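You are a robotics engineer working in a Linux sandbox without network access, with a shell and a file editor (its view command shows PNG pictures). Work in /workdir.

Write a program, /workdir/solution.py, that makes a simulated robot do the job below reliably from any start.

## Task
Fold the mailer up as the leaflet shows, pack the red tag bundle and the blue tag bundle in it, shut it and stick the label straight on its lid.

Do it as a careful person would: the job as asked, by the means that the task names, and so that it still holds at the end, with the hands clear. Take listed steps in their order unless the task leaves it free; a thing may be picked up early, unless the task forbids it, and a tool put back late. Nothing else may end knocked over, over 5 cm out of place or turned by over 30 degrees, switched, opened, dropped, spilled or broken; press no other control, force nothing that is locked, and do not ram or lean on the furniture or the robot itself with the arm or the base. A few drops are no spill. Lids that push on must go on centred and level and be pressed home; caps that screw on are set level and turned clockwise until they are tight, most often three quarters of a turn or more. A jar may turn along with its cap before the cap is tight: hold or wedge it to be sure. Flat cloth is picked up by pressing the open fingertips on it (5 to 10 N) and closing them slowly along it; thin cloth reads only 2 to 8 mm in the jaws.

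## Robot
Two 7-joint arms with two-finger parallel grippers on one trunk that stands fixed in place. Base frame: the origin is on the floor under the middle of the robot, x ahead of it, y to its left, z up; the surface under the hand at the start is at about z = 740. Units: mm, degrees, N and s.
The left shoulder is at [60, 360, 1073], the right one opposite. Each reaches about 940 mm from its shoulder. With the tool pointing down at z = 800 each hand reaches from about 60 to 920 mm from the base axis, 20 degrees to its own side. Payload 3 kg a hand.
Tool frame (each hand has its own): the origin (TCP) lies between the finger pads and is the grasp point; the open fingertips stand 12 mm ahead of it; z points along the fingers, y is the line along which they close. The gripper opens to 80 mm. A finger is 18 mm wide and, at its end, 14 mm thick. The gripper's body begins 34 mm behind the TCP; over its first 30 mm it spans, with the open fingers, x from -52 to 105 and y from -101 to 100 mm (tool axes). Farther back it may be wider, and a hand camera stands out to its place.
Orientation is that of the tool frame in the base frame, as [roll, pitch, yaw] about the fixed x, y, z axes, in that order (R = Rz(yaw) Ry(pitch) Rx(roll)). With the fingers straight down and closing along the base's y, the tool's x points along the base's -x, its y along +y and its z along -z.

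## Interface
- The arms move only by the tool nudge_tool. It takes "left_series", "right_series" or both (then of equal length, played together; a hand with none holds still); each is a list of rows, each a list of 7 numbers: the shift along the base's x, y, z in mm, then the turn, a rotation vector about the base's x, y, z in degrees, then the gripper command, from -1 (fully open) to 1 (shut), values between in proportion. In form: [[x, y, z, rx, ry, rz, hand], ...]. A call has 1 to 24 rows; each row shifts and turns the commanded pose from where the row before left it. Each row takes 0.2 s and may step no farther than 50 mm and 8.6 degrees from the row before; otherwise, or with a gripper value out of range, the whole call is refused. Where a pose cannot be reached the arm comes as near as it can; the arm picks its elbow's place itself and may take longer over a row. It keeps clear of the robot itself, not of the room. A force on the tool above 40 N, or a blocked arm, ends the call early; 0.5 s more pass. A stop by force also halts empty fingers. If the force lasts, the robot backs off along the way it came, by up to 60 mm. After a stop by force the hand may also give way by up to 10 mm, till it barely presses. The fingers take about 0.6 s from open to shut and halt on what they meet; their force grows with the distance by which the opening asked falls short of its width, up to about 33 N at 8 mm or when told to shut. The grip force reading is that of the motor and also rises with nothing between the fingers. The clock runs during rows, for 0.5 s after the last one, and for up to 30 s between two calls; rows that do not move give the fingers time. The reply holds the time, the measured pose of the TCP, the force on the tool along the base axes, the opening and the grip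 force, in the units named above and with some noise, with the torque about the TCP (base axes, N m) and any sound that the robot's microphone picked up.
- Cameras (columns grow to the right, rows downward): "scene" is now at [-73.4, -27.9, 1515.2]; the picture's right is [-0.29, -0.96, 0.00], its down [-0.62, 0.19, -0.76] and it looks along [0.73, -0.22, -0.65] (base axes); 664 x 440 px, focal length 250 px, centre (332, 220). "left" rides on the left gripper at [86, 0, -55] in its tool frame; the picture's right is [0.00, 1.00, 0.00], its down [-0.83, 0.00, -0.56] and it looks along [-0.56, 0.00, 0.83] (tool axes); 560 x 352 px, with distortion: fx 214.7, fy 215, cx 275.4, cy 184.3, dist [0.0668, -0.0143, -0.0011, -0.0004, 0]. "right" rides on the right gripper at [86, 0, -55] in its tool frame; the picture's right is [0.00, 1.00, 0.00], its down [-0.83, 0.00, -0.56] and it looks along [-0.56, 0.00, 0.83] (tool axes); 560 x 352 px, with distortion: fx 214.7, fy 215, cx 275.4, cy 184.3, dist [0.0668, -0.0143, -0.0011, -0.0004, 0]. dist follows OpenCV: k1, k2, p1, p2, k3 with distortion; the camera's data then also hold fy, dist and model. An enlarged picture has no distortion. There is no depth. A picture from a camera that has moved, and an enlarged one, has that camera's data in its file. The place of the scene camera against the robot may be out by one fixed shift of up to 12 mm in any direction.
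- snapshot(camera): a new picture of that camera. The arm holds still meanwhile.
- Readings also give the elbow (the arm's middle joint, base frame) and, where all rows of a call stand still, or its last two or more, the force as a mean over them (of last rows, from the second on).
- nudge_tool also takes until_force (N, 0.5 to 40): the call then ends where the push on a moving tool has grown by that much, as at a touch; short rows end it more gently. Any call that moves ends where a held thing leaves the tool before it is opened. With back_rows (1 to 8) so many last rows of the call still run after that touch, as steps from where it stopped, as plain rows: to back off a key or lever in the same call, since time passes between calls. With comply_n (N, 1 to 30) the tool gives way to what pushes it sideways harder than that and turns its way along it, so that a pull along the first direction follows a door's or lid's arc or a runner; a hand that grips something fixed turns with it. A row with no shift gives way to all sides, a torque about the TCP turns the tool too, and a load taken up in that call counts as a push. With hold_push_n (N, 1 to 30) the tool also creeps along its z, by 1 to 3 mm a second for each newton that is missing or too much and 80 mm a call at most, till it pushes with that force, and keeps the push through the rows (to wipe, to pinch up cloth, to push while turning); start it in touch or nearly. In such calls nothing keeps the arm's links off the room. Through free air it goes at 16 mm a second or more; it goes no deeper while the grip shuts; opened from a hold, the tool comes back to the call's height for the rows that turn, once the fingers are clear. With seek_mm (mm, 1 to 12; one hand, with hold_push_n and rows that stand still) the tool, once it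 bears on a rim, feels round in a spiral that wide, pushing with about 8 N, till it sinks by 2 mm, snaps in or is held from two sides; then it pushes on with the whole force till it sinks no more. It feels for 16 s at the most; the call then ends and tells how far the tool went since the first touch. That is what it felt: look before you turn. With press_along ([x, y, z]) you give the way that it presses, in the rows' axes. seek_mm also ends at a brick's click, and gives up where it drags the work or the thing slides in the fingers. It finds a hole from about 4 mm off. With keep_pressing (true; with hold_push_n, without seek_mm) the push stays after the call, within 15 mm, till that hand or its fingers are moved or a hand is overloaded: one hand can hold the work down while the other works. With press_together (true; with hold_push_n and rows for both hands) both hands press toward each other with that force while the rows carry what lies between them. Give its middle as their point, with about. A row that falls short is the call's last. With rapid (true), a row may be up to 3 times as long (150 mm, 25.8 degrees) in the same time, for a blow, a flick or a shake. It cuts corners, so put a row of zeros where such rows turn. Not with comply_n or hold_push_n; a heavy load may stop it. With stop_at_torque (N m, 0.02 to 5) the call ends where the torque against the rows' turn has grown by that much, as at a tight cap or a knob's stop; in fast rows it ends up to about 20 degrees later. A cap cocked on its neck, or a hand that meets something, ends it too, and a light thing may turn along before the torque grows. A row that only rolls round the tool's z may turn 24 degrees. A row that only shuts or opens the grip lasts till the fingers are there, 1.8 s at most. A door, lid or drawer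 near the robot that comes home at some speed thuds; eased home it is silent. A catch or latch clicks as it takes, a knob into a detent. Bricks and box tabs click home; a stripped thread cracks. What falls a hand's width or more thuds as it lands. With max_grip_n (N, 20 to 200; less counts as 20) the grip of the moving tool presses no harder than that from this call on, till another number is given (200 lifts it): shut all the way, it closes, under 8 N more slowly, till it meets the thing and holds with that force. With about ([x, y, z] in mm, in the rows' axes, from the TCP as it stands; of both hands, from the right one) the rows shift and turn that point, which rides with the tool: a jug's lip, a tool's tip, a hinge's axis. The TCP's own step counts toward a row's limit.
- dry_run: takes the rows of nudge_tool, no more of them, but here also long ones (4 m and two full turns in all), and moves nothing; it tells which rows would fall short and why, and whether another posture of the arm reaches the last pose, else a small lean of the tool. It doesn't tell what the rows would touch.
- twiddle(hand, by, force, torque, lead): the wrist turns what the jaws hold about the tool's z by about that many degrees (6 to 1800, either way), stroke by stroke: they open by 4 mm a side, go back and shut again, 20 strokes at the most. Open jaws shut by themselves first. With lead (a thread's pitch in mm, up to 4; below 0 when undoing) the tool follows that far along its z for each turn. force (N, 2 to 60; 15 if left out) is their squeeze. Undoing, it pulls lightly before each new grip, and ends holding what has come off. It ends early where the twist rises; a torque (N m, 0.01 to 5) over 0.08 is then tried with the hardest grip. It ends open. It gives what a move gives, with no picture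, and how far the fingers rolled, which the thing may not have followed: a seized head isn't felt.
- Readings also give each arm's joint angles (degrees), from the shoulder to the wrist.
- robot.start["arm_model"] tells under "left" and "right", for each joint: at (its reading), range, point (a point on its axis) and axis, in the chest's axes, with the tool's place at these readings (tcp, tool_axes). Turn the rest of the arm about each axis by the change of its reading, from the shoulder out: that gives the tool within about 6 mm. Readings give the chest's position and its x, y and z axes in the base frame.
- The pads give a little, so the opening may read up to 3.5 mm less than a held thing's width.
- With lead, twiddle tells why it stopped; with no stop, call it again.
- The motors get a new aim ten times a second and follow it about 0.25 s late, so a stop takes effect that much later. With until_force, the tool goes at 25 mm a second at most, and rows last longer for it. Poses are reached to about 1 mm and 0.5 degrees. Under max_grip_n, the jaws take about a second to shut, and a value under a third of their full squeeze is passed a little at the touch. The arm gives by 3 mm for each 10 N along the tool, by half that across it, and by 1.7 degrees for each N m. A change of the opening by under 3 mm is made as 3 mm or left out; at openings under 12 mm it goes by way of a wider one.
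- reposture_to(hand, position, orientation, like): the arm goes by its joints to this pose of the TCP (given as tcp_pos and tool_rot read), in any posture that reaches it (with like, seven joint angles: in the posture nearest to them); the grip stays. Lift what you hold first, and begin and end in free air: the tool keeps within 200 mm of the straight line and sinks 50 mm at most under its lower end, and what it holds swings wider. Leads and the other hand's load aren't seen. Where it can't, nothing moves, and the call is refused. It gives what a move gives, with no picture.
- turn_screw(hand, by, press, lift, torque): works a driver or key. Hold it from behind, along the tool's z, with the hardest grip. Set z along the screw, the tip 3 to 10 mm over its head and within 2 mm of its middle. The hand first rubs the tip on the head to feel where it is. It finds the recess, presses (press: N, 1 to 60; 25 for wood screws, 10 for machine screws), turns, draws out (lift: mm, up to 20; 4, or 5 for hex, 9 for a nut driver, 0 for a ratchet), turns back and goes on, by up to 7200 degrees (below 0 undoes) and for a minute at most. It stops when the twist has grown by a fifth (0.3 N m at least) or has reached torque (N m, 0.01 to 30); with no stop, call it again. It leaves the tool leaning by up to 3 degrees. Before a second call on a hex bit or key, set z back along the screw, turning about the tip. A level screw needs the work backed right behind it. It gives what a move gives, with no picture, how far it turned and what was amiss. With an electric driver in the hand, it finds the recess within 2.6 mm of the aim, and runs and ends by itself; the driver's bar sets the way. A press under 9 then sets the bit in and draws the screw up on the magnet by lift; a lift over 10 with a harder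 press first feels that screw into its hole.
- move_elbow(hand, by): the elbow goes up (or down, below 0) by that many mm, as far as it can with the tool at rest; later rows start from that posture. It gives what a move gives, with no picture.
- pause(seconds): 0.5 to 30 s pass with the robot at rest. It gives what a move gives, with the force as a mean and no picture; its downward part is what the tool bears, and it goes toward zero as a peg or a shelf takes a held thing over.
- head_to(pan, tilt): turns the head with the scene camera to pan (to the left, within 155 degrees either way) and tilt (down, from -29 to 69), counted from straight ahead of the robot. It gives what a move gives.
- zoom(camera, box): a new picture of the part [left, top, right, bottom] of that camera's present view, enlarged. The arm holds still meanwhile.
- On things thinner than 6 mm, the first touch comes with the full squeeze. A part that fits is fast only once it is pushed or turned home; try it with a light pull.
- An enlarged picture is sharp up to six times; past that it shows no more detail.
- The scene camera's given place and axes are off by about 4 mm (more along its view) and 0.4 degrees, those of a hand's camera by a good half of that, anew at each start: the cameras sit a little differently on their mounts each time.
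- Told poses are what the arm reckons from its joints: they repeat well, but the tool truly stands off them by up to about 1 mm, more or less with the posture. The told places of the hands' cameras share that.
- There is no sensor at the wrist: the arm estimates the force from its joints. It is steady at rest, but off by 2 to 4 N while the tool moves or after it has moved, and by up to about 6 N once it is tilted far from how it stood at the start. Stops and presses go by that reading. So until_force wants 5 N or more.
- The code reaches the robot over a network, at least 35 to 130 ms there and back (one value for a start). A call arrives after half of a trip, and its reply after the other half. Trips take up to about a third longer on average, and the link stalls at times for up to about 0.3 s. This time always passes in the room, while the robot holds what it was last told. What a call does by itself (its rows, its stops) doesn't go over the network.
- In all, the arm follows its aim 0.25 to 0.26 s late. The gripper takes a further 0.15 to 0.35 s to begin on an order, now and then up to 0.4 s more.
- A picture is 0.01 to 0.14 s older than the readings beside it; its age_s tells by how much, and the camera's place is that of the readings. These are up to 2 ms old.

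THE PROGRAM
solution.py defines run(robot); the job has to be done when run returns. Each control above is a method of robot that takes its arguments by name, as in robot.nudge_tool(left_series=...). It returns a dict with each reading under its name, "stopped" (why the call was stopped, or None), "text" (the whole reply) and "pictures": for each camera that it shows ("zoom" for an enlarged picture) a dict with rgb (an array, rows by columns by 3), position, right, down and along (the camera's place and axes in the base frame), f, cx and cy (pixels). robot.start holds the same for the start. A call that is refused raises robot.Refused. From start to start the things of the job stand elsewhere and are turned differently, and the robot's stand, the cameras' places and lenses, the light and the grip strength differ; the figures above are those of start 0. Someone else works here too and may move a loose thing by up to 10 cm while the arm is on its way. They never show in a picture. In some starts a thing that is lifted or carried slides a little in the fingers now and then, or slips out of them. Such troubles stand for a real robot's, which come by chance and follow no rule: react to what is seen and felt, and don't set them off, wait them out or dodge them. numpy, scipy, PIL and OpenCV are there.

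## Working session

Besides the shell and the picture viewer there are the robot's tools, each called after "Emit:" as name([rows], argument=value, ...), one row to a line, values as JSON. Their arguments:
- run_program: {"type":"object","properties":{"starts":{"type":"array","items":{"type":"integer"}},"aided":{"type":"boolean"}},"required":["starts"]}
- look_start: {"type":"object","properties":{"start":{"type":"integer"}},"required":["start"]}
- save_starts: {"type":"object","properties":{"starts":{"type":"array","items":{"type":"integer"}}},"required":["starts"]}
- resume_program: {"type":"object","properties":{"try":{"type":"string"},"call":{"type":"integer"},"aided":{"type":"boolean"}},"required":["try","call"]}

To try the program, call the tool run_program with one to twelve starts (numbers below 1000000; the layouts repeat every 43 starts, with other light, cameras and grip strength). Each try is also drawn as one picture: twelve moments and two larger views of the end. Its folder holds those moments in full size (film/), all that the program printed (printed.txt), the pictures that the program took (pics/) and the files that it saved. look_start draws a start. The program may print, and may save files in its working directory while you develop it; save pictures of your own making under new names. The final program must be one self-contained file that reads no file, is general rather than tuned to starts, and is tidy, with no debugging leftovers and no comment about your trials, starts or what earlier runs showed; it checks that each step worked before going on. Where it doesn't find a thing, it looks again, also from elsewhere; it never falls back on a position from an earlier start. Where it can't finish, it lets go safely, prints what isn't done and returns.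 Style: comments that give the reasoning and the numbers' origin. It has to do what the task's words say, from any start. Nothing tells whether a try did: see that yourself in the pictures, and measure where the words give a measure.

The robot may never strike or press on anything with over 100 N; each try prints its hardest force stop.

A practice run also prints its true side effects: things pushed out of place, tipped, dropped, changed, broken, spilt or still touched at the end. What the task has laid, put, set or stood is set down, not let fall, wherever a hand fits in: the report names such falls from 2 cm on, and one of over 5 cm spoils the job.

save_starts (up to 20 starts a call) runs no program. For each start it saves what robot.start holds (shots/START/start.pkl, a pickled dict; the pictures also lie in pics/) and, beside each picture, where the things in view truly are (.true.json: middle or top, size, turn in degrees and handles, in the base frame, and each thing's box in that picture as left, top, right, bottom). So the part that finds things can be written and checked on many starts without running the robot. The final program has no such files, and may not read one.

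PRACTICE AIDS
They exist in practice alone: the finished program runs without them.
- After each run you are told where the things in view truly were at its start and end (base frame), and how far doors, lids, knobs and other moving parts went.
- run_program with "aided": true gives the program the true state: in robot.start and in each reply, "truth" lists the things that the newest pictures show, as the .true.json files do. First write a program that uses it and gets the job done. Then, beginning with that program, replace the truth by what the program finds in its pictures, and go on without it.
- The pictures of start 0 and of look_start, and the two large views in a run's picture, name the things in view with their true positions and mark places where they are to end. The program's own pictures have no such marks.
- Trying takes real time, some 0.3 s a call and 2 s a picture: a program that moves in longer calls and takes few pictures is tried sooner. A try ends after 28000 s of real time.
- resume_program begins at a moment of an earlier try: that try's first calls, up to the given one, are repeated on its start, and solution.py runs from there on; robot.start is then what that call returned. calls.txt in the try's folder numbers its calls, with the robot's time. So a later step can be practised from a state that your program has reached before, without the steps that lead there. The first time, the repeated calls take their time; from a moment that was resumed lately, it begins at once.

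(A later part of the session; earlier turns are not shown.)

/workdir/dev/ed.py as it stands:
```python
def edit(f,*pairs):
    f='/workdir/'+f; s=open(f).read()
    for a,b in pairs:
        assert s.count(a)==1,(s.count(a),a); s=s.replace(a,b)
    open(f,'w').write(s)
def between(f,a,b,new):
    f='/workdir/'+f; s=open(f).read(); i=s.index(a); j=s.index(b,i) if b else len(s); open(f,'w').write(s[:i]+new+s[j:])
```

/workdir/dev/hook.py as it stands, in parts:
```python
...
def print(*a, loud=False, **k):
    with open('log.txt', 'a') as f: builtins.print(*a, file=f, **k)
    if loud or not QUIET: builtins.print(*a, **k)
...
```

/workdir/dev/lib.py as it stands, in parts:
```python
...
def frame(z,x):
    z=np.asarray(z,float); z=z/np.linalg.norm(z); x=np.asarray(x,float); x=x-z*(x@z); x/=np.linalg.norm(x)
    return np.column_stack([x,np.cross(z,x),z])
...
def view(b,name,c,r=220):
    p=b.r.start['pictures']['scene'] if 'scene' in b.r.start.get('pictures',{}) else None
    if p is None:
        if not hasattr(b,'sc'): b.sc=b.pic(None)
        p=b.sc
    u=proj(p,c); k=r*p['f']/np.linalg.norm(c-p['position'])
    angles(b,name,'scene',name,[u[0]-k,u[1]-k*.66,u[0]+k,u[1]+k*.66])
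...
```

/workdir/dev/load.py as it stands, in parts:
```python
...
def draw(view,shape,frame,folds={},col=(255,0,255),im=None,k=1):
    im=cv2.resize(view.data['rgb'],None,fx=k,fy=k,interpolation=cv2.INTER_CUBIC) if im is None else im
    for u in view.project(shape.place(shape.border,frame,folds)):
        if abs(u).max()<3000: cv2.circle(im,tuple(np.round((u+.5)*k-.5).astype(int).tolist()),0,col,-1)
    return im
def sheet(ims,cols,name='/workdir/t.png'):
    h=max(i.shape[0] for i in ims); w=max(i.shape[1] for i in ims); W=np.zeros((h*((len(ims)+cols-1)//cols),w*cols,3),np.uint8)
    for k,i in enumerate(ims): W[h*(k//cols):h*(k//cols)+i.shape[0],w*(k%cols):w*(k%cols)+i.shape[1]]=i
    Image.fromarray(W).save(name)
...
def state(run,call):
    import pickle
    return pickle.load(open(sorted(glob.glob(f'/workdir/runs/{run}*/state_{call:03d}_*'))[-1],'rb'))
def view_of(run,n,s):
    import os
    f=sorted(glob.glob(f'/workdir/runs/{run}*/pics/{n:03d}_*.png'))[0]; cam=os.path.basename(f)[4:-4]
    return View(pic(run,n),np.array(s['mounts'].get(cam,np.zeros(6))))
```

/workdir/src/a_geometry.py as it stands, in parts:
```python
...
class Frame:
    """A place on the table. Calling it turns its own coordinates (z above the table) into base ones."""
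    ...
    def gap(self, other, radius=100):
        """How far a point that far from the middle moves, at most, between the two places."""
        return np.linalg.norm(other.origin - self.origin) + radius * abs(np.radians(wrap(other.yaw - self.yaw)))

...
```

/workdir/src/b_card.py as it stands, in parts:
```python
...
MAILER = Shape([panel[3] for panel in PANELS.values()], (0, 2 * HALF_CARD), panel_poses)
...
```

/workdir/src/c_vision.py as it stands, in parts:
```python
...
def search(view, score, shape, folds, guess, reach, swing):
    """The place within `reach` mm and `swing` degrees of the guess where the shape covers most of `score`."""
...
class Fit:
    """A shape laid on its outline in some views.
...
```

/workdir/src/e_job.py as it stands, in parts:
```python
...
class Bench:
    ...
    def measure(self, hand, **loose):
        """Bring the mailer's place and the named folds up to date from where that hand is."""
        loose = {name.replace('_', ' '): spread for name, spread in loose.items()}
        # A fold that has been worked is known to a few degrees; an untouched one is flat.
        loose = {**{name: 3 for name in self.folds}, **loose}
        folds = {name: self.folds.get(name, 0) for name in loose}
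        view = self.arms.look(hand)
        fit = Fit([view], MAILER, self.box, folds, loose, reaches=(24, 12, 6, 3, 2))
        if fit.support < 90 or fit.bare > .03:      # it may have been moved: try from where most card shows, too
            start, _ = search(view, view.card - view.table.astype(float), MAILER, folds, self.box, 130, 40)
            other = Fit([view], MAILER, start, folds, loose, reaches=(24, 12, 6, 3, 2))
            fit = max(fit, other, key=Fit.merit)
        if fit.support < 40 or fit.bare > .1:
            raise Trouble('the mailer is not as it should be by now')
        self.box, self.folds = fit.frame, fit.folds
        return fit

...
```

```bash
cd /workdir; cat src/d_robot.py; cat dev/hook.py | head -150; cat dev/load.py dev/b.sh
```

```text
# ------------------------------------------------------------------ moving

HANDS = ('left', 'right')
TIP = 12.4          # fingertips ahead of the TCP
PALM = 34.0         # the gripper's body behind the TCP
FINGER = 14.0       # a fingertip's thickness
ELBOW_ROOM = 420.0  # a wall may stand 570 mm to the side, and the elbow takes up 120 mm
SHOULDER = {'left': np.array([60, 360, 1073.]), 'right': np.array([60, -360, 1073.])}
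# Joint angles that lead reposture_to into the wanted posture. The arms are mirror images, so one set serves
# both. All such sets come from the arm model, chosen to keep the joints off their limits.
AT_REST = (-12, -10, 0, 140, 0, 50, -12)
AT_TUCK = (21, 15, 2, 124, 38, 26, -82)
AT_ANCHOR = (-5, 46, 29, 105, 35, 40, -119)


class Pose:
    """Place of the TCP, the tool's axes as columns, and the opening in mm."""

    def __init__(self, place, axes, opening):
        self.place, self.axes, self.opening = np.asarray(place, float), axes, opening

    def shifted(self, shift):
        return Pose(self.place + shift, self.axes, self.opening)

    def raised(self, height):
        return self.shifted(Z * height)

    def backed(self, distance):
        return self.shifted(-self.axes[:, 2] * distance)

    def opened(self, opening):
        return Pose(self.place, self.axes, opening)

    def turned(self, point, axis, deg):
        rotation = turn(axis, deg)
        return Pose(point + rotation @ (self.place - point), rotation @ self.axes, self.opening)


def tool_axes(pointing, camera):
    """The fingers point along `pointing`, and the hand's camera stands out toward `camera`."""
    z = pointing / np.linalg.norm(pointing)
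    x = camera - z * (camera @ z)
    x /= np.linalg.norm(x)
    return np.column_stack([x, np.cross(z, x), z])


def downward(camera, toward=X, lean=0.0):
    """Tool axes pointing down, with the wrist leaning by `lean` degrees `toward` a level direction."""
    return turn(np.cross(Z, toward), lean) @ tool_axes(-Z, camera)


def at_rest(hand, height):
    """Beside the place where the mailer is folded."""
    return Pose((470, 470 if hand == 'left' else -370, TABLE + height), downward(-X), 80)


def stretch(hand, pose):
    """Shoulder to wrist, from the arm model: the wrist is 207 behind the TCP and 88 aside; 719 is full stretch."""
    wrist = pose.backed(207).place - SHOULDER[hand]
    along = wrist @ pose.axes[:, 2]
    return np.hypot(along, np.sqrt(wrist @ wrist - along ** 2) - 88)


class Section:
    """An upright plane across a crease, in which a hand folds: u runs along `way`, h up from `origin`.

    The jaws close in that plane. `roll` leans the wrist toward +u, `pitch` toward the camera's side.
    """

    def __init__(self, origin, way, camera):
        self.origin, self.way, self.camera = origin, way, camera

    def pose(self, u, h, roll, opening, across=0.0, ahead=0.0, pitch=0.0):
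        """The point of the tool `across` toward +u and `ahead` of the TCP comes to (u, h)."""
        rolled = turn(np.cross(Z, self.way), roll)
        place = self.origin + self.way * u + Z * h - rolled @ (self.way * across - Z * ahead)
        return Pose(place, rolled @ downward(self.camera, self.camera, pitch), opening)

    def arc(self, radius, fold, *rest, **options):
        """The same for a point on a flap that lay toward -u and is folded up by `fold`."""
        return self.pose(-radius * cos(fold), HALF_CARD + radius * sin(fold), *rest, **options)


class Arms:
    """The robot's controls, with poses in place of rows."""

    def __init__(self, robot):
        self.robot, self.reply, self.heard = robot, robot.start, ''
        self.aim = {hand: self.pose(hand) for hand in HANDS}
        self.model = robot.start.get('arm_model')
        self.mounts = {camera: np.zeros(6) for camera in (*HANDS, 'scene')}

    def pose(self, hand):
        axes = Rotation.from_euler('xyz', self.reply[hand + '_tool_rot'], degrees=True).as_matrix()
        return Pose(self.reply[hand + '_tcp_pos'], axes, self.opening(hand))

    def opening(self, hand):
        return self.reply[hand + '_gripper_width']

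    def force(self, hand):
        return np.array(self.reply[hand + '_wrist_force'])

    def sync(self, *hands):
        """Rows count from the robot's own aim, which drifts from ours; at rest in free air it is the pose."""
        for hand in hands:
            self.aim[hand] = self.pose(hand).opened(self.aim[hand].opening)

    def call(self, control, **arguments):
        self.reply = getattr(self.robot, control)(**arguments)
        self.heard += ''.join(line for line in self.reply['text'].splitlines() if 'heard' in line)
        return self.reply

    def split(self, ways, step, swing):
        """For each hand, its aim and the poses from there on, all hands in step."""
        series = {hand: [self.aim[hand]] for hand in ways}
        for k in range(max(map(len, ways.values()))):
            legs = {hand: (series[hand][-1], way[min(k, len(way) - 1)]) for hand, way in ways.items()}
            count = max(1, *(math.ceil(max(np.linalg.norm(row[:3]) / step, np.linalg.norm(row[3:6]) / swing) - 1e-6)
                             for row in (self.row(*leg) for leg in legs.values())))
            for hand, (a, b) in legs.items():
                row = np.array(self.row(a, b))
                series[hand] += [Pose(a.place + row[:3] * t,
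                                      Rotation.from_rotvec(np.radians(row[3:6]) * t).as_matrix() @ a.axes, b.opening)
                                 for t in np.arange(1, count + 1) / count]
        return series

    @staticmethod
    def row(a, b):
        rotation = np.degrees(Rotation.from_matrix(b.axes @ a.axes.T).as_rotvec())
        return [*map(float, b.place - a.place), *map(float, rotation), float(np.clip(1 - b.opening / 40, -1, 1))]

    def move(self, left=None, right=None, step=40.0, swing=8.0, **options):
        """Take one hand or both through a pose or a list of poses; `step` and `swing` limit each 0.2 s."""
        ways = {hand: way if isinstance(way, list) else [way]
                for hand, way in zip(HANDS, (left, right)) if way is not None}
        jolts = 0
        for _ in range(8):
            series = self.split(ways, step, swing)
            for first in range(0, len(series[next(iter(ways))]) - 1, 24):
                part = {hand: poses[first:first + 25] for hand, poses in series.items()}
                reply = self.call('nudge_tool', **options, **{
                    hand + '_series': list(map(self.row, poses, poses[1:])) for hand, poses in part.items()})
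                self.aim.update({hand: poses[-1] for hand, poses in part.items()})
                if reply['stopped'] or 'out of reach' in reply['text']:
                    break
            else:
                return
            # A stop takes the press off a hand that holds the work down, so that hand has to press anew.
            pressing = {hand: [self.aim[hand]] for hand in HANDS if hand not in ways
                        and np.linalg.norm(self.aim[hand].place - self.pose(hand).place) > 2.5}
            self.sync(*HANDS)
            # A flap that slides off both fingers counts as a lost load, and card that catches for a moment as
            # an overload. Neither harms, so go on from the nearest row; the steps check their grips themselves.
            jolts += 'left the tool' not in reply['text']
            if jolts > 2 or not reply['stopped']:
                raise Trouble(f"the {' and '.join(ways)} hand stopped: {reply['stopped'] or 'out of reach'}")
            if 'blocked' in reply['stopped'] and reply['right_elbow'][1] < -ELBOW_ROOM:
                self.call('move_elbow', hand='right', by=40)        # raised, it comes in from the wall
            done = np.argmin(sum(np.linalg.norm([self.row(self.pose(hand), pose.opened(40)) for pose in poses], axis=1)
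                                 for hand, poses in part.items()))
            ways = {hand: poses[first + done:] + poses[-1:] for hand, poses in series.items()} | pressing
        raise Trouble('the moves kept ending early')

    def go(self, hand, way, **options):
        self.move(**{hand: way}, **options)

    def grip(self, hand, opening, rows=4, **options):
        """Set the opening in place; the fingers take up to 0.6 s and start 0.15 to 0.75 s late."""
        self.go(hand, [self.aim[hand].opened(opening)] * rows, **options)

    def feel(self, hand, pose):
        """Go straight toward a pose until the push has grown by 8 N, twice what the reading may be off."""
        poses = self.split({hand: [pose]}, max(5, np.linalg.norm(pose.place - self.aim[hand].place) / 24), 8)[hand]
        self.call('nudge_tool', until_force=8, **{hand + '_series': list(map(self.row, poses, poses[1:]))})
        self.sync(hand)

    def settle(self, hand, pose, **options):
        """Come to a pose in free air within a millimetre."""
        self.go(hand, [pose] * 2, **options)
        self.sync(hand)

    def swing_to(self, hand, pose, like):
        """Go by the joints, into the posture nearest to `like` (seven angles); if need be, by way of the rest."""
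        if not (self.try_swing(hand, pose, like) or any(
                self.try_swing(hand, at_rest(hand, height), AT_REST) and self.try_swing(hand, pose, like)
                for height in (290, 460))):
            raise Trouble(f'the {hand} arm finds no way to its next place')

    def try_swing(self, hand, pose, like):
        # A swing that would dip by over 50 mm is refused, and one that ends higher dips less.
        orientation = Rotation.from_matrix(pose.axes).as_euler('xyz', degrees=True).tolist()
        for height in (0, 90, 200):
            try:
                reply = self.call('reposture_to', hand=hand, position=pose.raised(height).place.tolist(),
                                  orientation=orientation, like=list(map(float, like)))
            except self.robot.Refused:
                continue
            self.sync(hand)
            if reply['stopped']:
                raise Trouble(f"the {hand} arm stopped: {reply['stopped']}")
            if height:
                self.go(hand, pose.opened(self.aim[hand].opening))
            return True
        return False

    def roomy_posture(self, hand, pose):
        """Joint angles for a pose that points outward, with all joints off their ends and the elbow in."""
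        model = self.model[hand]
        low, high = np.array(model['range'], float).T
        room = max(ELBOW_ROOM, abs(pose.place[1]) - 40) - 50       # the elbow drifts out as the hand goes down
        low[5] = 10     # below this the hand folds against the forearm, and the wrist has to spin for the least move

        def misses(angles):
            tool = Pose(model['tcp'], np.transpose(model['tool_axes']), 0)
            for point, axis, angle in reversed(list(zip(model['point'], model['axis'], angles - model['at']))):
                tool = tool.turned(np.array(point), axis, angle)
            elbow = Pose(model['point'][3], np.eye(3), 0)
            for k in (2, 1, 0):
                elbow = elbow.turned(np.array(model['point'][k]), model['axis'][k], angles[k] - model['at'][k])
            return np.r_[self.row(tool.shifted(self.reply['chest position']), pose)[:6],
                         15 / (np.minimum(angles - low, high - angles) + 3),
                         max(abs(elbow.place[1]) - room, 0) / 15]

        fits = [optimize.least_squares(misses, (-q3, 15, q3, 140, -100, 45, 20), bounds=(low, high), max_nfev=40)
                for q3 in (-20, 40)]
        return min(fits, key=lambda fit: fit.cost).x

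    def wait(self, seconds):
        self.call('pause', seconds=seconds)

    def look(self, camera):
        return View(self.robot.snapshot(camera=camera)['pictures'][camera], self.mounts[camera])

    def zoom(self, view, centre, radius):
        """The scene camera's picture of that much round a point; `view` is a whole one from that camera."""
        middle = view.project(centre)
        half = min(radius * view.data['f'] / np.linalg.norm(centre - view.data['position']), view.width / 2 - 1)
        half = half * np.array([1, view.height / view.width])
        middle = np.clip(middle, half, (view.width - 1, view.height - 1) - half)
        box = [int(v) for v in (*(middle - half), *(middle + half))]
        return View(self.robot.zoom(camera='scene', box=box)['pictures']['zoom'])




# ---- development hook
from PIL import Image
import pickle, sys
np.set_printoptions(precision=1, suppress=True, linewidth=160)
VERBOSE = 1
import builtins
QUIET = True
def print(*a, loud=False, **k):
    with open('log.txt', 'a') as f: builtins.print(*a, file=f, **k)
    if loud or not QUIET: builtins.print(*a, **k)
def _short(n): return ''.join(w[0] for w in n.split()[1:]).upper()
def _abbr(n): return ''.join(w[0] for w in n.split()).upper()
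class Spy:
    def __init__(s, r): s.r = r; s.T = {}; s.fresh = {}; s.start = r.start; s.Refused = r.Refused; s.n = 0; s.pic = None; s.npic = 0; s.elb = (0, 0)
    def __getattr__(s, name):
        def f(**k):
            try: r = getattr(s.r, name)(**k); s.n += 1
            except s.Refused as e: print('   refused', s.n, str(e)[:260]); raise
            if 'right_elbow' in r: s.elb = min(s.elb, (round(r['right_elbow'][1]), s.n))
            if name in ('snapshot', 'zoom'):
                s.fresh = {x['name']: x for x in r.get('truth', [])}; s.T.update(s.fresh); s.npic += 1
            odd = [l for l in r['text'].split('\n') if any(w in l for w in ('stopped in', 'heard', 'out of reach', 'short'))]
            if odd and VERBOSE:
                odd = ' / '.join(odd).replace('the force on the tool ', 'F ').replace('the commanded pose is now the measured one', '').replace('stopped in ', '')
                print('   !%d' % s.n, odd[:330], *([np.round(r['right_elbow'])] if 'blocked' in odd else []), loud=not any(w in odd for w in ('click, click', 'left the tool', 'as much as was asked')))
            return r
        return f
def _err(f, t): return '%.1f,%.1f,%.1f' % (*(f.axes.T @ (np.array([*t['centre'][:2], TABLE]) - f.origin))[:2], wrap(t['yaw'] - f.yaw, 180))
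def _folds(spy): return ' '.join('%s=%.0f' % (_short(n), x['now']) for n, x in sorted(spy.fresh.items()) if abs(x.get('now', 0)) > 2.5 and n.startswith('mailer'))
def instrument(job, spy):
    def wrapm(n):
        f = getattr(job, n)
        def w(*a, **k):
            r = f(*a, **k); t = spy.T.get('mailer'); tag = '%d %s%s' % (spy.n, n, ' ' + a[0][0] if a and isinstance(a[0], str) else '')
            if n == 'survey':
                print(tag, 'edge %.0f leaf %.0f' % (job.edge, job.leaflet), *[k[0] + ':' + _err(fr, spy.T[k]) for k, fr in (('mailer', job.box), ('label', job.label), ('red tag bundle', job.bundles['red']), ('blue tag bundle', job.bundles['blue'])) if k in spy.T])
            elif n == 'measure':
                print(' ', tag, 'err', t and _err(job.box, t), 'n%d b%.2f' % (r.support, r.bare), ' '.join('%s~%.0f' % (_abbr(k), job.folds[k.replace('_', ' ')]) for k in [x.replace('_', ' ') for x in k]), '|', _folds(spy))
            elif n == 'find_label': print(' ', tag, _err(job.label, spy.T['label']))
            elif n == 'sight_label': print(' ', tag, r.frame, 'n%d' % r.support, np.round(job.arms.reply['right_joint angles']), np.round(job.arms.reply['right_elbow'])); Image.fromarray(draw_fit(r)).save('p_sight.png')
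            elif n == 'unmoved': print(' ', tag, r)
            elif n == 'follow_blank': print(' ', tag, job.box, 'd%.0f' % r, t and _err(job.box, t))
            elif n == 'calibrate': print(tag, t and _err(job.box, t), *job.arms.mounts.values())
            elif n == 'take_bundle': t = spy.T.get(a[0] + ' tag bundle'); print(' ', tag, t and _err(job.bundles[a[0]], t), 'w%.1f' % job.arms.opening('left'))
            else: print(tag, *(['q', np.round(job.arms.reply['right_joint angles'])] if n in ('crease_tuck', 'take_label') else [job.folds['lid']] if n == 'shut' else [(job.arms.pose(OTHER[a[0]]).place - holder(job.box, OTHER[a[0]]).place) @ job.box.axes] if n in ('ears', 'raise_side') else []), *(['elbow', spy.elb] if spy.elb[0] < -430 else [])); spy.elb = (0, 0)
            pickle.dump({k: v for k, v in job.__dict__.items() if k in ('edge', 'leaflet', 'folds')} | dict(model=job.arms.model, box=(job.box.x, job.box.y, job.box.yaw), label=(job.label.x, job.label.y, job.label.yaw), bundles={c: (b.x, b.y, b.yaw) for c, b in job.bundles.items()}, mounts={k: v.tolist() for k, v in job.arms.mounts.items()}, aim={h: (p.place.tolist(), p.axes.tolist(), p.opening) for h, p in job.arms.aim.items()}), open('state_%03d_%s.pkl' % (spy.n, n), 'wb'))
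            return r
        w.step = n; setattr(job, n, w)
    for n in 'survey take_bundle park_bundles follow_blank calibrate measure hook_front get_hold front_wall take_lid crease_front back_wall renew_hold lift_flap ears raise_side roll_side lock_side change_sides wing wings bring_to_edge crease_tuck pack fill anchor put_back set_wings unmoved carry_box take_tuck shut find_label take_label sight_label bring_label stick_label smooth_label'.split(): wrapm(n)
    go = job.arms.go
    def g(hand, way, **k):
        if k.get('until_force') == 35: wallpeek(job, hand, 'TAB %s %.1f' % (hand[0], way[0].opening))
        go(hand, way, **k)
    job.arms.go = g
def draw_fit(r):
    v = r.views[0]; im = v.data['rgb'].copy()
    for u in v.project(LABEL.place(LABEL.border, r.frame, r.folds)): cv2.circle(im, tuple(np.round(u).astype(int).tolist()), 0, (255, 0, 255), -1)
    return im
def restore(job, st):
    job.edge, job.leaflet, job.folds = st['edge'], st['leaflet'], st['folds']
    job.arms.model = st.get('model') or job.arms.model
    job.box, job.label = Frame(*st['box']), Frame(*st['label']); job.bundles = {c: Frame(*b) for c, b in st['bundles'].items()}
    job.arms.mounts = {k: np.array(v) for k, v in st['mounts'].items()}
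    job.arms.aim = {h: Pose(p, np.array(a), o) for h, (p, a, o) in st['aim'].items()}
def run(robot):
    spy = Spy(robot); job = Job(spy); instrument(job, spy)
    try: MAIN(job)
    except Trouble as e:
        import traceback
        print('TROUBLE', spy.n, e, [(f.name, f.lineno) for f in traceback.extract_tb(e.__traceback__) if f.name not in ('w', 'run', 'MAIN', 'go', 'move')], loud=True)
        for h in HANDS: print(h, job.box and job.box.to_own(job.arms.pose(h).place), job.arms.force(h), job.arms.opening(h), np.round(job.arms.reply[h + '_joint angles']), loud=True)
        for c in ('scene', 'left', 'right'): Image.fromarray(spy.snapshot(camera=c)['pictures'][c]['rgb']).save('p_end_%s.png' % c); print(_folds(spy))
def MAIN(job):
    for _, f, *a in job.plan(): f(*a)
    summary(job)
def summary(job):
    spy = job.arms.robot; Image.fromarray(job.arms.look('right').data['rgb']).save('p_final.png'); T = spy.T; lid = T['mailer lid']; b = Frame(*lid['centre'][:2], job.box.yaw)
    print('END lid', lid['now'], 'label', _err(b, T['label']), T['label']['foot_top_z'], loud=True)
def peek(job, name=None, cams=('right',), r=200, hs='lr'):
    a = job.arms; spy = a.robot; o = []
    for h in HANDS:
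        if h[0] in hs: o.append('%s %s e%s F%s w%.1f' % (h[0], job.box.to_own(a.pose(h).place), (a.pose(h).place - a.aim[h].place) @ job.box.axes, a.force(h) @ job.box.axes, a.opening(h)))
    F = {}
    for c in cams:
        if c == 'scene':
            if job.whole_view is None: job.whole_view = a.look('scene')
            v = a.zoom(job.whole_view, job.box(0, 0, 60), r)
        else: v = a.look(c)
        F.update(spy.fresh)
        if name: Image.fromarray(v.data['rgb']).save('p_%s_%s.png' % (name, c[0]))
    spy.fresh = F; t = F.get('mailer')
    print('  >', name, *o, '\n      ', _folds(spy), t and '@%s t%.0f' % (_err(job.box, t), t['tilt']))
def trace(job, cams=('right',), hs='r', only=None):
    f = job.arms.move; n = [0]
    def w(*a, **k):
        try: f(*a, **k)
        finally:
            n[0] += 1
            if only is None or n[0] in only: peek(job, 't%02d' % n[0], cams, hs=hs)
    job.arms.move = w
def go_on(job, first, last=None):
    plan = job.plan(); names = [(' '.join([getattr(f, 'step', f.__name__), *[x for x in a if isinstance(x, str)]])) for _, f, *a in plan]
    for _, f, *a in plan[names.index(first):last and names.index(last) + 1]: f(*a)
def trace_all(job, cams=('left', 'right'), hs='lr'):
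    n = [0]
    for name in ('move', 'swing_to'):
        def w(*a, f=getattr(job.arms, name), name=name, **k):
            try: f(*a, **k)
            finally:
                n[0] += 1; peek(job, 't%02d%s' % (n[0], name[0]), cams, hs=hs)
        setattr(job.arms, name, w)
def wallpeek(job, hand, tag):
    a = job.arms; spy = a.robot; a.look(hand); T = spy.fresh; g = lambda n: T['mailer %s %s' % (hand, n)]['now']
    try: o, t, i = g('outer wall'), g('wall top'), g('inner wall'); x = 88.3 + 57 * cos(o) + 6.7 * cos(o + t) + 57 * cos(o + t + i); s = 'O%.1f T%.1f I%.1f tab%.1f' % (o, t, i, x) + ''.join(' %s%.1f' % (n[7], T[n]['now']) for n in ('mailer back wall', 'mailer front wall', 'mailer lid') if n in T)
    except KeyError: s = '?'
    p = job.box.to_own(a.pose(hand).place); print(' ', tag, 'z%.1f e%.1f' % (p[2], (a.pose(hand).place - a.aim[hand].place)[2]), 'F', a.force(hand) @ job.box.axes, 'w%.1f' % a.opening(hand), s)
def upto_home(job, hand):
    class Stop(Exception): pass
    f = job.arms.move; n = [0]
    def w(*a, **k):
        f(*a, **k); n[0] += 1
        if n[0] == 5: raise Stop
    job.arms.move = w
    try: job.roll_side(hand)
    except Stop: job.arms.move = f
    s = SIDE[hand]; section = Section(job.box(WIDTH * s, -8), job.box.way(-s, 0), job.box.way(0, -1))
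    return lambda z, roll, opening: section.pose(-HALF_CARD, z, roll, opening, -4.75, -34)
def lab(job, tag, save=True):
    a=job.arms; v=a.look('right'); t=a.robot.fresh.get('label'); p=a.pose('right')
    print('  L',tag,job.box.to_own(p.place),'F',a.force('right')@job.box.axes,'w%.1f'%a.opening('right'),*(t and (job.box.to_own(np.array(t['centre'])),round(t['yaw']-job.box.yaw,1),t.get('tilt'),t['foot_top_z']) or ()))
    if save: Image.fromarray(v.data['rgb']).save('p_%s.png'%tag)
def trace_label(job, first=0):
    f = job.arms.move; n = [0]
    def w(*a, **k):
        f(*a, **k); n[0] += 1
        if n[0] >= first: lab(job, 't%02d' % n[0])
    job.arms.move = w
def displace(job, x, y, yaw, tell=False):
    arms, start, goal = job.arms, job.box, Frame(x, y, yaw); keep = arms.aim['right']
    g = lambda box, opening=0, height=44: wall_grip(box, 'right', opening, height, -36)
    Arms.move(arms, right=[g(start, 30, 230), g(start, 30, 90), g(start, 30)] + [g(start)] * 4)
    Arms.move(arms, right=[g(start.toward(goal, t)) for t in steps(0, 1, .1)])
    Arms.move(arms, right=[g(goal, 30)] * 3 + [g(goal, 30, 230), keep])
    if tell: job.box = goal
def folds_line(job, tag, keys=('RLW', 'LLW', 'L', 'TF')):
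    a = job.arms; spy = a.robot
    if job.whole_view is None: job.whole_view = a.look('scene')
    F = {}
import sys,time; sys.path.insert(0,'/workdir/dev')
from util import *
import glob
for _f in sorted(glob.glob('/workdir/src/[a-y]_*.py')): exec(compile(open(_f).read(),_f,'exec'))
np.set_printoptions(precision=2,suppress=True,linewidth=170)
def draw(view,shape,frame,folds={},col=(255,0,255),im=None,k=1):
    im=cv2.resize(view.data['rgb'],None,fx=k,fy=k,interpolation=cv2.INTER_CUBIC) if im is None else im
    for u in view.project(shape.place(shape.border,frame,folds)):
        if abs(u).max()<3000: cv2.circle(im,tuple(np.round((u+.5)*k-.5).astype(int).tolist()),0,col,-1)
    return im
def sheet(ims,cols,name='/workdir/t.png'):
    h=max(i.shape[0] for i in ims); w=max(i.shape[1] for i in ims); W=np.zeros((h*((len(ims)+cols-1)//cols),w*cols,3),np.uint8)
    for k,i in enumerate(ims): W[h*(k//cols):h*(k//cols)+i.shape[0],w*(k%cols):w*(k%cols)+i.shape[1]]=i
    Image.fromarray(W).save(name)
def pic(run,n,cam=None):
    import glob,json
    from PIL import Image
    f=sorted(glob.glob(f'/workdir/runs/{run}*/pics/{n:03d}_{cam or "*"}.png'))[0]; d=json.load(open(f[:-3]+'json')); d['rgb']=np.array(Image.open(f).convert('RGB'))
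    for k in('position','right','down','along'): d[k]=np.array(d[k],float)
    return d
def state(run,call):
    import pickle
    return pickle.load(open(sorted(glob.glob(f'/workdir/runs/{run}*/state_{call:03d}_*'))[-1],'rb'))
def view_of(run,n,s):
    import os
    f=sorted(glob.glob(f'/workdir/runs/{run}*/pics/{n:03d}_*.png'))[0]; cam=os.path.basename(f)[4:-4]
    return View(pic(run,n),np.array(s['mounts'].get(cam,np.zeros(6))))
#!/bin/bash
# b.sh                      : src + hook
# b.sh RUN CALL "code"      : resume with the state saved at that call
cd /workdir; cat src/[a-y]_*.py dev/hook.py > solution.py
if [ -n "$1" ]; then python3 - "$@" <<'P'
import sys,glob,pickle
f=sorted(glob.glob(f'/workdir/runs/{sys.argv[1]}*/state_{int(sys.argv[2]):03d}_*.pkl'))[-1]; st=pickle.load(open(f,'rb'))
import numpy as np
def plain(x):
    if isinstance(x,dict): return {k:plain(v) for k,v in x.items()}
    if isinstance(x,(list,tuple)): return [plain(v) for v in x]
    return 1e9 if x==np.inf else float(x)
open('/workdir/solution.py','a').write('QUIET=False\ndef MAIN(job):\n    restore(job,%r)\n    job.arms.robot.n=%s\n'%(plain(st),sys.argv[2])+''.join('    '+l+'\n' for l in sys.argv[3].split('\n')))
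P
fi
python3 -m py_compile solution.py
```

```bash
cd /workdir; ls runs/196_start79/pics | tail -22; ls runs/196_start79 | tail -22; sed -n 296,322p runs/196_start79/calls.txt | cut -c1-200; cat dev/hook.py | sed -n 150,260p
```

```text
326_left.json
326_left.png
331_right.json
331_right.png
334_right.json
334_right.png
336_left.json
336_left.png
344_left.json
344_left.png
348_right.json
348_right.png
360_right.json
360_right.png
365_right.json
365_right.png
370_scene.json
370_scene.png
371_left.json
371_left.png
372_right.json
372_right.png
state_248_measure.pkl
state_250_measure.pkl
state_255_pack.pkl
state_257_measure.pkl
state_264_take_bundle.pkl
state_268_measure.pkl
state_270_pack.pkl
state_272_measure.pkl
state_282_take_bundle.pkl
state_285_measure.pkl
state_288_measure.pkl
state_290_measure.pkl
state_295_pack.pkl
state_297_fill.pkl
state_297_measure.pkl
state_301_measure.pkl
state_302_put_back.pkl
state_308_wing.pkl
state_312_measure.pkl
state_315_carry_box.pkl
state_317_measure.pkl
state_318_put_back.pkl
296 626.3 s nudge_tool
297 626.4 s snapshot
298 629.5 s reposture_to
299 632.3 s reposture_to
300 635.1 s nudge_tool
301 635.2 s snapshot
302 638.6 s nudge_tool
303 642.0 s reposture_to
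304 643.4 s nudge_tool
305 644.6 s nudge_tool
306 648.0 s nudge_tool
307 650.7 s pause
308 654.1 s nudge_tool
309 655.0 s reposture_to
310 657.6 s reposture_to
311 660.2 s nudge_tool
312 660.3 s snapshot
313 664.4 s nudge_tool
314 667.1 s nudge_tool
315 669.9 s nudge_tool
316 671.4 s nudge_tool
317 671.5 s snapshot
318 674.8 s nudge_tool
319 679.0 s reposture_to
320 681.1 s nudge_tool
321 681.2 s snapshot
322 681.5 s snapshot
    F = {}
    for c in ('right', 'left'): a.look(c); F.update(spy.fresh)
    a.zoom(job.whole_view, job.box(0, 0, 60), 200); F.update(spy.fresh); spy.fresh = F; t = F.get('mailer')
    print('  >', tag, job.box.to_own(a.pose('left').place), *[x for x in _folds(spy).split() if x.split('=')[0] in keys], t and '@' + _err(job.box, t))
def trace_folds(job):
    f = job.arms.move; n = [0]
    def w(*a, **k):
        try: f(*a, **k)
        finally: n[0] += 1; folds_line(job, n[0])
    job.arms.move = w
def trace_rows(job, n=3):
    arms = job.arms; f = arms.call
    def w(control, **k):
        if control != 'nudge_tool': return f(control, **k)
        keys = [x for x in k if x.endswith('_series')]
        for i in range(0, len(k[keys[0]]), n):
            r = f(control, **{**k, **{x: k[x][i:i + n] for x in keys}})
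            print(' R', arms.robot.n, i, *['%s %s F%s' % (h[0], job.box.to_own(arms.pose(h).place).round(), (arms.force(h) @ job.box.axes).round()) for h in HANDS])
            if r['stopped']: break
        return r
    arms.call = w
def trace_elbow(job, hand='right'):
    f = job.arms.call
    def w(control, **k):
        r = f(control, **k)
        h = hand if hand != 'any' else k.get('hand') or ('left' if 'left_series' in k else 'right')
        if control != 'pause': print('  E', h[0], job.arms.robot.n, control[:5], np.round(r[h + '_elbow']), np.round(r[h + '_joint angles']), np.round(r[h + '_tcp_pos']))
        return r
    job.arms.call = w
def tip_test(job, hand='right', degs=(0, 1, 2, 4, 6.5)):
    arms, box, s, other = job.arms, job.box, SIDE[hand], OTHER[hand]; held = arms.aim[other]; spy = arms.robot
    for deg in degs:
        arms.go(other, [held.raised(.5).turned(box(-211 * s, 0), box.way(0, -s), deg)] * 2); r = arms.reply; arms.look(hand); T = spy.fresh
        print(deg, 'g%.1f w%.1f' % (r[other + '_gripper_force'], r[other + '_gripper_width']), 'F', arms.force(other) @ box.axes, 'T', (np.array(r[other + '_torque']) @ box.axes * 100).round(), box.to_own(np.array(T['mailer']['centre'])), box.to_own(np.array(T['mailer %s inner wall' % hand]['centre'])))
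def trace_wall(job, hand, first=4):
    f = job.arms.move; n = [0]
    def w(*a, **k):
        try: f(*a, **k)
        finally:
            n[0] += 1
            if n[0] >= first: wallpeek(job, hand, n[0])
    job.arms.move = w
def trace_label_rows(job, n=3):
    arms = job.arms; f = arms.call; c = [0]
    def w(control, **k):
        if control != 'nudge_tool' or 'right_series' not in k: return f(control, **k)
        for i in range(0, len(k['right_series']), n):
            r = f(control, **{**k, 'right_series': k['right_series'][i:i + n]}); c[0] += 1
            lab(job, 'r%02d' % c[0])
            if r['stopped']: break
        return r
    arms.call = w
def trace_take(job, n=2):
    arms = job.arms; f = arms.call; c = [0]; T0 = {}
    def w(control, **k):
        if control != 'nudge_tool' or 'right_series' not in k: return f(control, **k)
        for i in range(0, len(k['right_series']), n):
            r = f(control, **{**k, 'right_series': k['right_series'][i:i + n]}); c[0] += 1
            v = arms.look('right'); t = arms.robot.fresh.get('label'); p = arms.pose('right'); L = job.label
            print('  T', c[0], L.to_own(p.place), 'F', arms.force('right') @ L.axes, 'w%.1f' % arms.opening('right'), *(t and (L.to_own(np.array(t['centre'])), round(t['yaw'] - L.yaw), t.get('tilt'), t['foot_top_z'], t.get('size')) or ()))
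            Image.fromarray(v.data['rgb']).save('p_k%02d.png' % c[0])
            if r['stopped']: break
        return r
    arms.call = w
```

```bash
cd /workdir; cat > /tmp/a.py <<'E'
exec(open('/workdir/dev/load.py').read())
R='196_start79'
ims=[]
for n,c in ((348,301),(360,312),(365,317)):
    s=state(R,c); v=view_of(R,n,s); print(s['box'],{k:round(x) for k,x in s['folds'].items()})
    ims.append(draw(v,MAILER,Frame(*s['box']),s['folds'],k=2)[100:560,200:920])
sheet(ims,2)
E
python3 /tmp/a.py
```

```text
(603.8383736740972, -55.08317220832299, -108.24131567239331) {'front': 88, 'back': 93, 'lid': -17, 'tuck': 61, 'right front ear': 90, 'left front ear': 90, 'right back ear': 90, 'right outer': 88, 'right top': 90, 'right inner': 90, 'left back ear': 90, 'left outer': 88, 'left top': 90, 'left inner': 90, 'left wing': 87, 'right wing': 75}
(610.2850680781131, -34.6314080364515, -102.82284946834002) {'front': 88, 'back': 92, 'lid': -16, 'tuck': 61, 'right front ear': 90, 'left front ear': 90, 'right back ear': 90, 'right outer': 89, 'right top': 89, 'right inner': 90, 'left back ear': 90, 'left outer': 88, 'left top': 90, 'left inner': 90, 'left wing': -48, 'right wing': 90}
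(590.9779682111885, -51.01986440852853, -108.35071979750313) {'front': 88, 'back': 92, 'lid': -16, 'tuck': 61, 'right front ear': 90, 'left front ear': 90, 'right back ear': 90, 'right outer': 89, 'right top': 89, 'right inner': 90, 'left back ear': 90, 'left outer': 88, 'left top': 90, 'left inner': 90, 'left wing': -57, 'right wing': 90}
```

View /workdir/t.png

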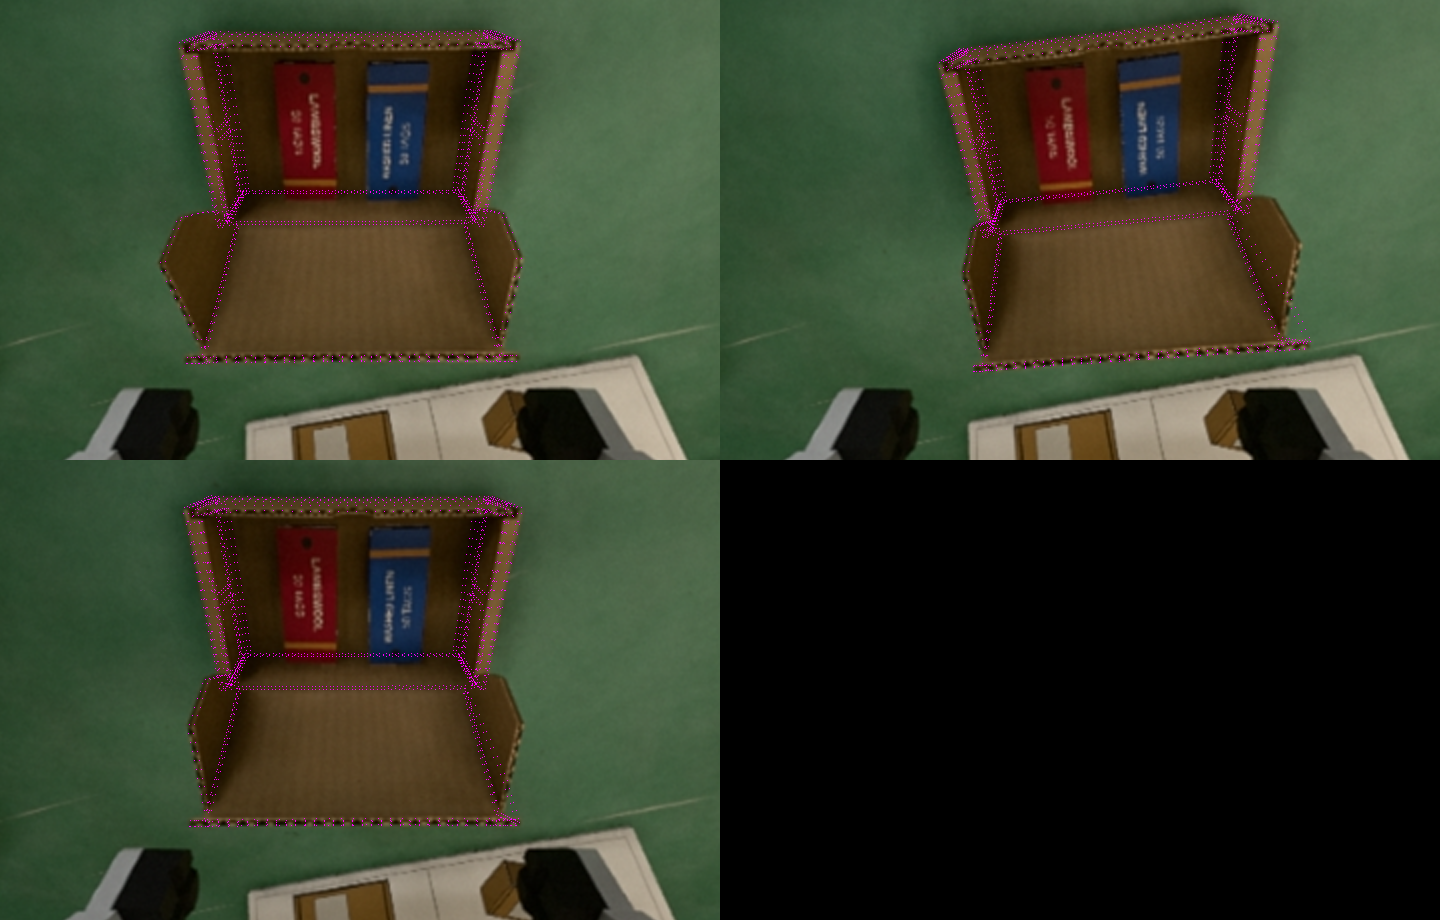

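```bash
cd /workdir; cat > /tmp/a.py <<'E'
exec(open('/workdir/dev/load.py').read())
R='196_start79'
s=state(R,308); v=view_of(R,360,s); box=Frame(*s['box']); folds=s['folds']
loose={**{k:3 for k in folds},'right wing':15,'left wing':15,'lid':10}
f=Fit([v],MAILER,box,folds,loose,reaches=(24,12,6,3,2)); print(f.frame,f.frame.gap(box),f.support,f.bare,f.folds['left wing'],f.folds['right wing'])
for rs in ((24,12,6,3,2),(12,6,3,2)):
    g=Fit([v],MAILER,f.frame,folds,loose,reaches=rs); print(g.frame,g.support,g.bare,g.folds['left wing'],g.folds['right wing'])
rng=np.random.default_rng(0)
for k in range(14):
    b=Frame(f.frame.x+rng.normal()*18,f.frame.y+rng.normal()*18,f.frame.yaw+rng.normal()*7)
    a=Fit([v],MAILER,b,folds,loose,reaches=(24,12,6,3,2)); g=Fit([v],MAILER,a.frame,folds,loose,reaches=(24,12,6,3,2))
    print('%.0f'%b.gap(f.frame),[(round(x.frame.gap(f.frame)),x.support,round(x.bare,2),round(x.folds['left wing']),round(x.folds['right wing']),round(x.folds['lid'])) for x in (a,g)])
E
python3 /tmp/a.py; grep -h "RW~" runs/19[0-9]_*/log.txt runs/18[0-9]_*/log.txt | sed 's/.*b0/b0/' | awk '{print $2,$3,$4}' | sort | uniq -c | sort -k1nr | head -40
```

```text
(610.3, -34.6) turned -102.8 30.90076018810941 269 0.006763659 -48.01871133718129 90.39522146239518
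(610.4, -34.2) turned -102.8 294 0.0 87.1313209847457 89.82385176731637
(610.4, -34.2) turned -102.8 282 0.0 87.15171667804394 89.82406417991034
11 [(0, 295, np.float32(0.0), 87, 90, -16), (1, 298, np.float32(0.0), 87, 90, -16)]
14 [(1, 300, np.float32(0.0), 87, 90, -16), (0, 291, np.float32(0.0), 87, 90, -16)]
38 [(1, 297, np.float32(0.0), 87, 90, -17), (1, 289, np.float32(0.0), 87, 90, -16)]
26 [(1, 281, np.float32(0.0), 87, 90, -16), (0, 290, np.float32(0.0), 87, 90, -16)]
57 [(1, 316, np.float32(0.0), 87, 89, -17), (0, 281, np.float32(0.0), 87, 90, -16)]
20 [(1, 301, np.float32(0.0), 87, 90, -16), (1, 302, np.float32(0.0), 87, 90, -16)]
22 [(1, 303, np.float32(0.0), 87, 90, -16), (0, 290, np.float32(0.0), 87, 90, -16)]
32 [(1, 264, np.float32(0.0), 87, 90, -16), (1, 289, np.float32(0.0), 87, 90, -16)]
25 [(0, 281, np.float32(0.0), 87, 90, -16), (1, 289, np.float32(0.0), 87, 90, -16)]
21 [(1, 303, np.float32(0.0), 87, 90, -16), (0, 291, np.float32(0.0), 87, 90, -16)]
21 [(1, 286, np.float32(0.0), 87, 90, -16), (1, 302, np.float32(0.0), 87, 90, -16)]
15 [(0, 291, np.float32(0.0), 87, 90, -16), (0, 290, np.float32(0.0), 87, 90, -16)]
22 [(0, 299, np.float32(0.0), 87, 90, -17), (1, 300, np.float32(0.0), 87, 90, -16)]
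54 [(1, 303, np.float32(0.0), 87, 90, -17), (0, 290, np.float32(0.0), 87, 90, -16)]
      1 RW~75 LW~87 L~-17
      1 RW~86 LW~87 L~3
      1 RW~86 LW~89 L~-14
      1 RW~87 LW~90 L~-14
      1 RW~88 LW~86 L~7
      1 RW~88 LW~90 L~3
      1 RW~89 LW~88 L~3
      1 RW~90 LW~-48 L~-16
      1 RW~90 LW~-57 L~-16
      1 RW~90 LW~86 L~-13
```

```bash
cd /workdir; cat > /tmp/e.py <<'E'
exec(open('/workdir/dev/ed.py').read())
edit('src/e_job.py',("""        fit = Fit([view], MAILER, self.box, folds, loose, reaches=(24, 12, 6, 3, 2))
        if fit.support < 90 or fit.bare > .03:      # it may have been moved: try from where most card shows, too
            start, _ = search(view, view.card - view.table.astype(float), MAILER, folds, self.box, 130, 40)
            other = Fit([view], MAILER, start, folds, loose, reaches=(24, 12, 6, 3, 2))
            fit = max(fit, other, key=Fit.merit)
""","""        fit_from = lambda start: Fit([view], MAILER, start, folds, loose, reaches=(24, 12, 6, 3, 2))
        fit = fit_from(self.box)
        if fit.support < 90 or fit.bare > .03:      # it may have been moved: try from where most card shows, too
            start, _ = search(view, view.card - view.table.astype(float), MAILER, folds, self.box, 130, 40)
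            fit = max(fit, fit_from(start), key=Fit.merit)
        if fit.frame.gap(self.box) > 10:        # a fold may have taken up some of that first misfit
            fit = max(fit, fit_from(fit.frame), key=Fit.merit)
"""))
E
python3 /tmp/e.py; dev/b.sh 196_start79 223 "trace_folds(job)
job.anchor=lambda f=job.anchor: f()
job.crease_tuck()
folds_line(job,'end')"; sed -n 222,245p runs/196_start79/calls.txt | tr '\n' ';'
```

```text
222 491.6 s snapshot;223 494.9 s nudge_tool;224 498.0 s reposture_to;225 499.2 s nudge_tool;226 499.3 s snapshot;227 501.4 s nudge_tool;228 503.2 s reposture_to;229 504.5 s nudge_tool;230 506.5 s nudge_tool;231 510.3 s nudge_tool;232 513.0 s pause;233 516.8 s nudge_tool;234 518.2 s nudge_tool;235 522.1 s reposture_to;236 525.2 s reposture_to;237 528.4 s nudge_tool;238 528.5 s snapshot;239 530.0 s nudge_tool;240 530.1 s snapshot;241 532.0 s nudge_tool;242 535.0 s nudge_tool;243 537.7 s nudge_tool;244 540.7 s nudge_tool;245 540.9 s snapshot;
```

Emit:
resume_program(try="runs/196_start79", call=223, aided=true)

```text
start 79: the program ran to its end; ended at 539 s after 49 calls; force stops 0; side effects: none; picture: runs/197_start79/film.png
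truly, at the start (base frame, mm): mailer middle [616.0, -176.0, 741.0], turned -109.0 degrees; red tag bundle middle [647.0, 236.0, 748.0], turned -16.0 degrees; mailer inside top [620.0, -177.0, 743.0], turned -109.0 degrees; blue tag bundle middle [697.0, 64.0, 748.0], turned -164.0 degrees; label middle [563.0, -539.0, 815.0], turned -69.0 degrees; head plate middle [640.0, 397.0, 758.0], turned 0.0 degrees; mailer left inner wall middle [674.0, -5.0, 741.0], turned to 0.0 degrees (shut 90.0, open 0.0); mailer right front ear middle [504.0, -252.0, 741.0], turned to -0.0 degrees (shut 90.0, open 0.0); mailer left wall top middle [664.0, -35.0, 741.0], turned to 0.0 degrees (shut 90.0, open 0.0); plate rest middle [640.0, 436.0, 746.0], turned -90.0 degrees; mailer left front ear middle [574.0, -47.0, 741.0], turned to -0.0 degrees (shut 90.0, open 0.0); mailer right outer wall middle [578.0, -286.0, 741.0], turned to -0.0 degrees (shut 90.0, open 0.0); mailer right wall top middle [568.0, -317.0, 741.0], turned to 0.0 degrees (shut 90.0, open 0.0); mailer right inner wall middle [558.0, -346.0, 741.0], turned to 0.0 degrees (shut 90.0, open 0.0); mailer left outer wall middle [653.0, -65.0, 741.0], turned to -0.0 degrees (shut 90.0, open 0.0); mailer front wall middle [538.0, -149.0, 741.0], turned to 0.0 degrees (shut 90.0, open 0.0)
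truly, at the end (base frame, mm): mailer middle [598.0, -53.0, 741.0], turned -108.0 degrees; red tag bundle middle [485.0, 492.0, 748.0], turned -90.0 degrees; mailer inside top [601.0, -54.0, 743.0], turned -108.0 degrees; blue tag bundle middle [485.0, 379.0, 748.0], turned 90.0 degrees; label middle [563.0, -539.0, 815.0], turned -69.0 degrees; hole punch middle [585.0, 570.0, 770.0], turned -90.0 degrees; hole punch middle [630.0, 570.0, 770.0], turned -90.0 degrees; stripper plate middle [640.0, 475.0, 756.0], turned 0.0 degrees; mailer right lid wing middle [616.0, -140.0, 855.0], turned to 89.6 degrees (shut 90.0, open 0.0); label feeder middle [601.0, -524.0, 777.0], turned -69.0 degrees; head plate middle [640.0, 397.0, 758.0], turned 0.0 degrees; plate rest middle [640.0, 436.0, 746.0], turned -90.0 degrees; hole punch middle [675.0, 570.0, 770.0], turned -90.0 degrees; mailer right wall top middle [571.0, -134.0, 799.0], turned to 89.4 degrees (shut 90.0, open 0.0); punch block middle [675.0, 570.0, 762.0], turned -90.0 degrees; stop pin middle [720.0, 570.0, 788.0], turned -90.0 degrees
truly, parts that move: mailer left inner wall turns from 90 (shut) to 0 (open) degrees: 0 at the start, -1.7 to 99.9 on the way, 88.7 at the end; mailer right front ear turns from 90 (shut) to 0 (open) degrees: -0 at the start, -55.7 to 151.1 on the way, 89.5 at the end; mailer left wall top turns from 90 (shut) to 0 (open) degrees: 0 at the start, -2.1 to 99.3 on the way, 90.5 at the end; mailer left front ear turns from 90 (shut) to 0 (open) degrees: -0 at the start, -55.7 to 143.5 on the way, 89.5 at the end; mailer right outer wall turns from 90 (shut) to 0 (open) degrees: -0 at the start, -5.8 to 90.4 on the way, 89.5 at the end; mailer right wall top turns from 90 (shut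) to 0 (open) degrees: 0 at the start, -2.6 to 97.9 on the way, 89.4 at the end; mailer right inner wall turns from 90 (shut) to 0 (open) degrees: 0 at the start, -2.2 to 99.2 on the way, 89.9 at the end; mailer left outer wall turns from 90 (shut) to 0 (open) degrees: -0 at the start, -5 to 90.4 on the way, 89.5 at the end
  > 1 [-454.7 -283.8  289.9] LLW=88 RLW=90 @-0.3,1.2,0.3
  231 measure r err -0.1,0.9,0.4 n212 b0.00 RW~89 LW~88 L~3 | BW=90 FW=90 LIW=89 LLW=88 LOW=90 LWT=90 RIW=90 RLW=90 RWT=89
  > 2 [-453.9 -284.6  289.8] LLW=88 RLW=90 @-0.1,0.9,0.4
235 put_back
235 set_wings
  > 3 [-95.7  -0.   77.7] LLW=88 RLW=90 @-0.1,0.9,0.4
  241 unmoved r True
  > 4 [-96.   1.  69.] LLW=88 RLW=90 @-0.1,0.9,0.4
245 anchor
  > 5 [-96.5   1.3  68.7] LLW=88 RLW=90 @-0.1,0.9,0.4
  > 6 [-96.4   1.3  68.6] LLW=88 RLW=90 @-0.1,0.9,0.4
  > 7 [-96.7   2.5  67.8] LLW=88 L=-46 RLW=90 TF=105 @1.5,2.5,0.4
  > 8 [-96.9   2.5  67.5] LLW=88 L=-11 RLW=90 TF=59 @1.8,1.6,0.4
  > 9 [-96.4   0.1 173.5] LLW=88 L=-11 RLW=90 TF=59 @1.8,1.6,0.4
269 crease_tuck q [ -3. -21.   2. 147.   1.  54.  -2.]
  > end [-454.6 -285.   290.2] RLW=90 TF=57 @1.8,1.6,0.4
```

```bash
cd /workdir; dev/b.sh 196_start79 223 "folds_line(job,'at')"; cat > /tmp/a.py <<'E'
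import json,glob
for f in sorted(glob.glob('/workdir/runs/196_start79/pics/2[4-9]*.json'))[:14]: print(f[-16:], list(json.load(open(f)).keys())[-3:])
E
python3 /tmp/a.py | head -14
```

```text
cs/249_left.json ['dist', 'model', 'age_s']
s/252_right.json ['dist', 'model', 'age_s']
s/264_right.json ['dist', 'model', 'age_s']
s/269_right.json ['dist', 'model', 'age_s']
cs/282_left.json ['dist', 'model', 'age_s']
cs/284_left.json ['dist', 'model', 'age_s']
s/289_right.json ['dist', 'model', 'age_s']
s/292_right.json ['dist', 'model', 'age_s']
cs/294_left.json ['dist', 'model', 'age_s']
```

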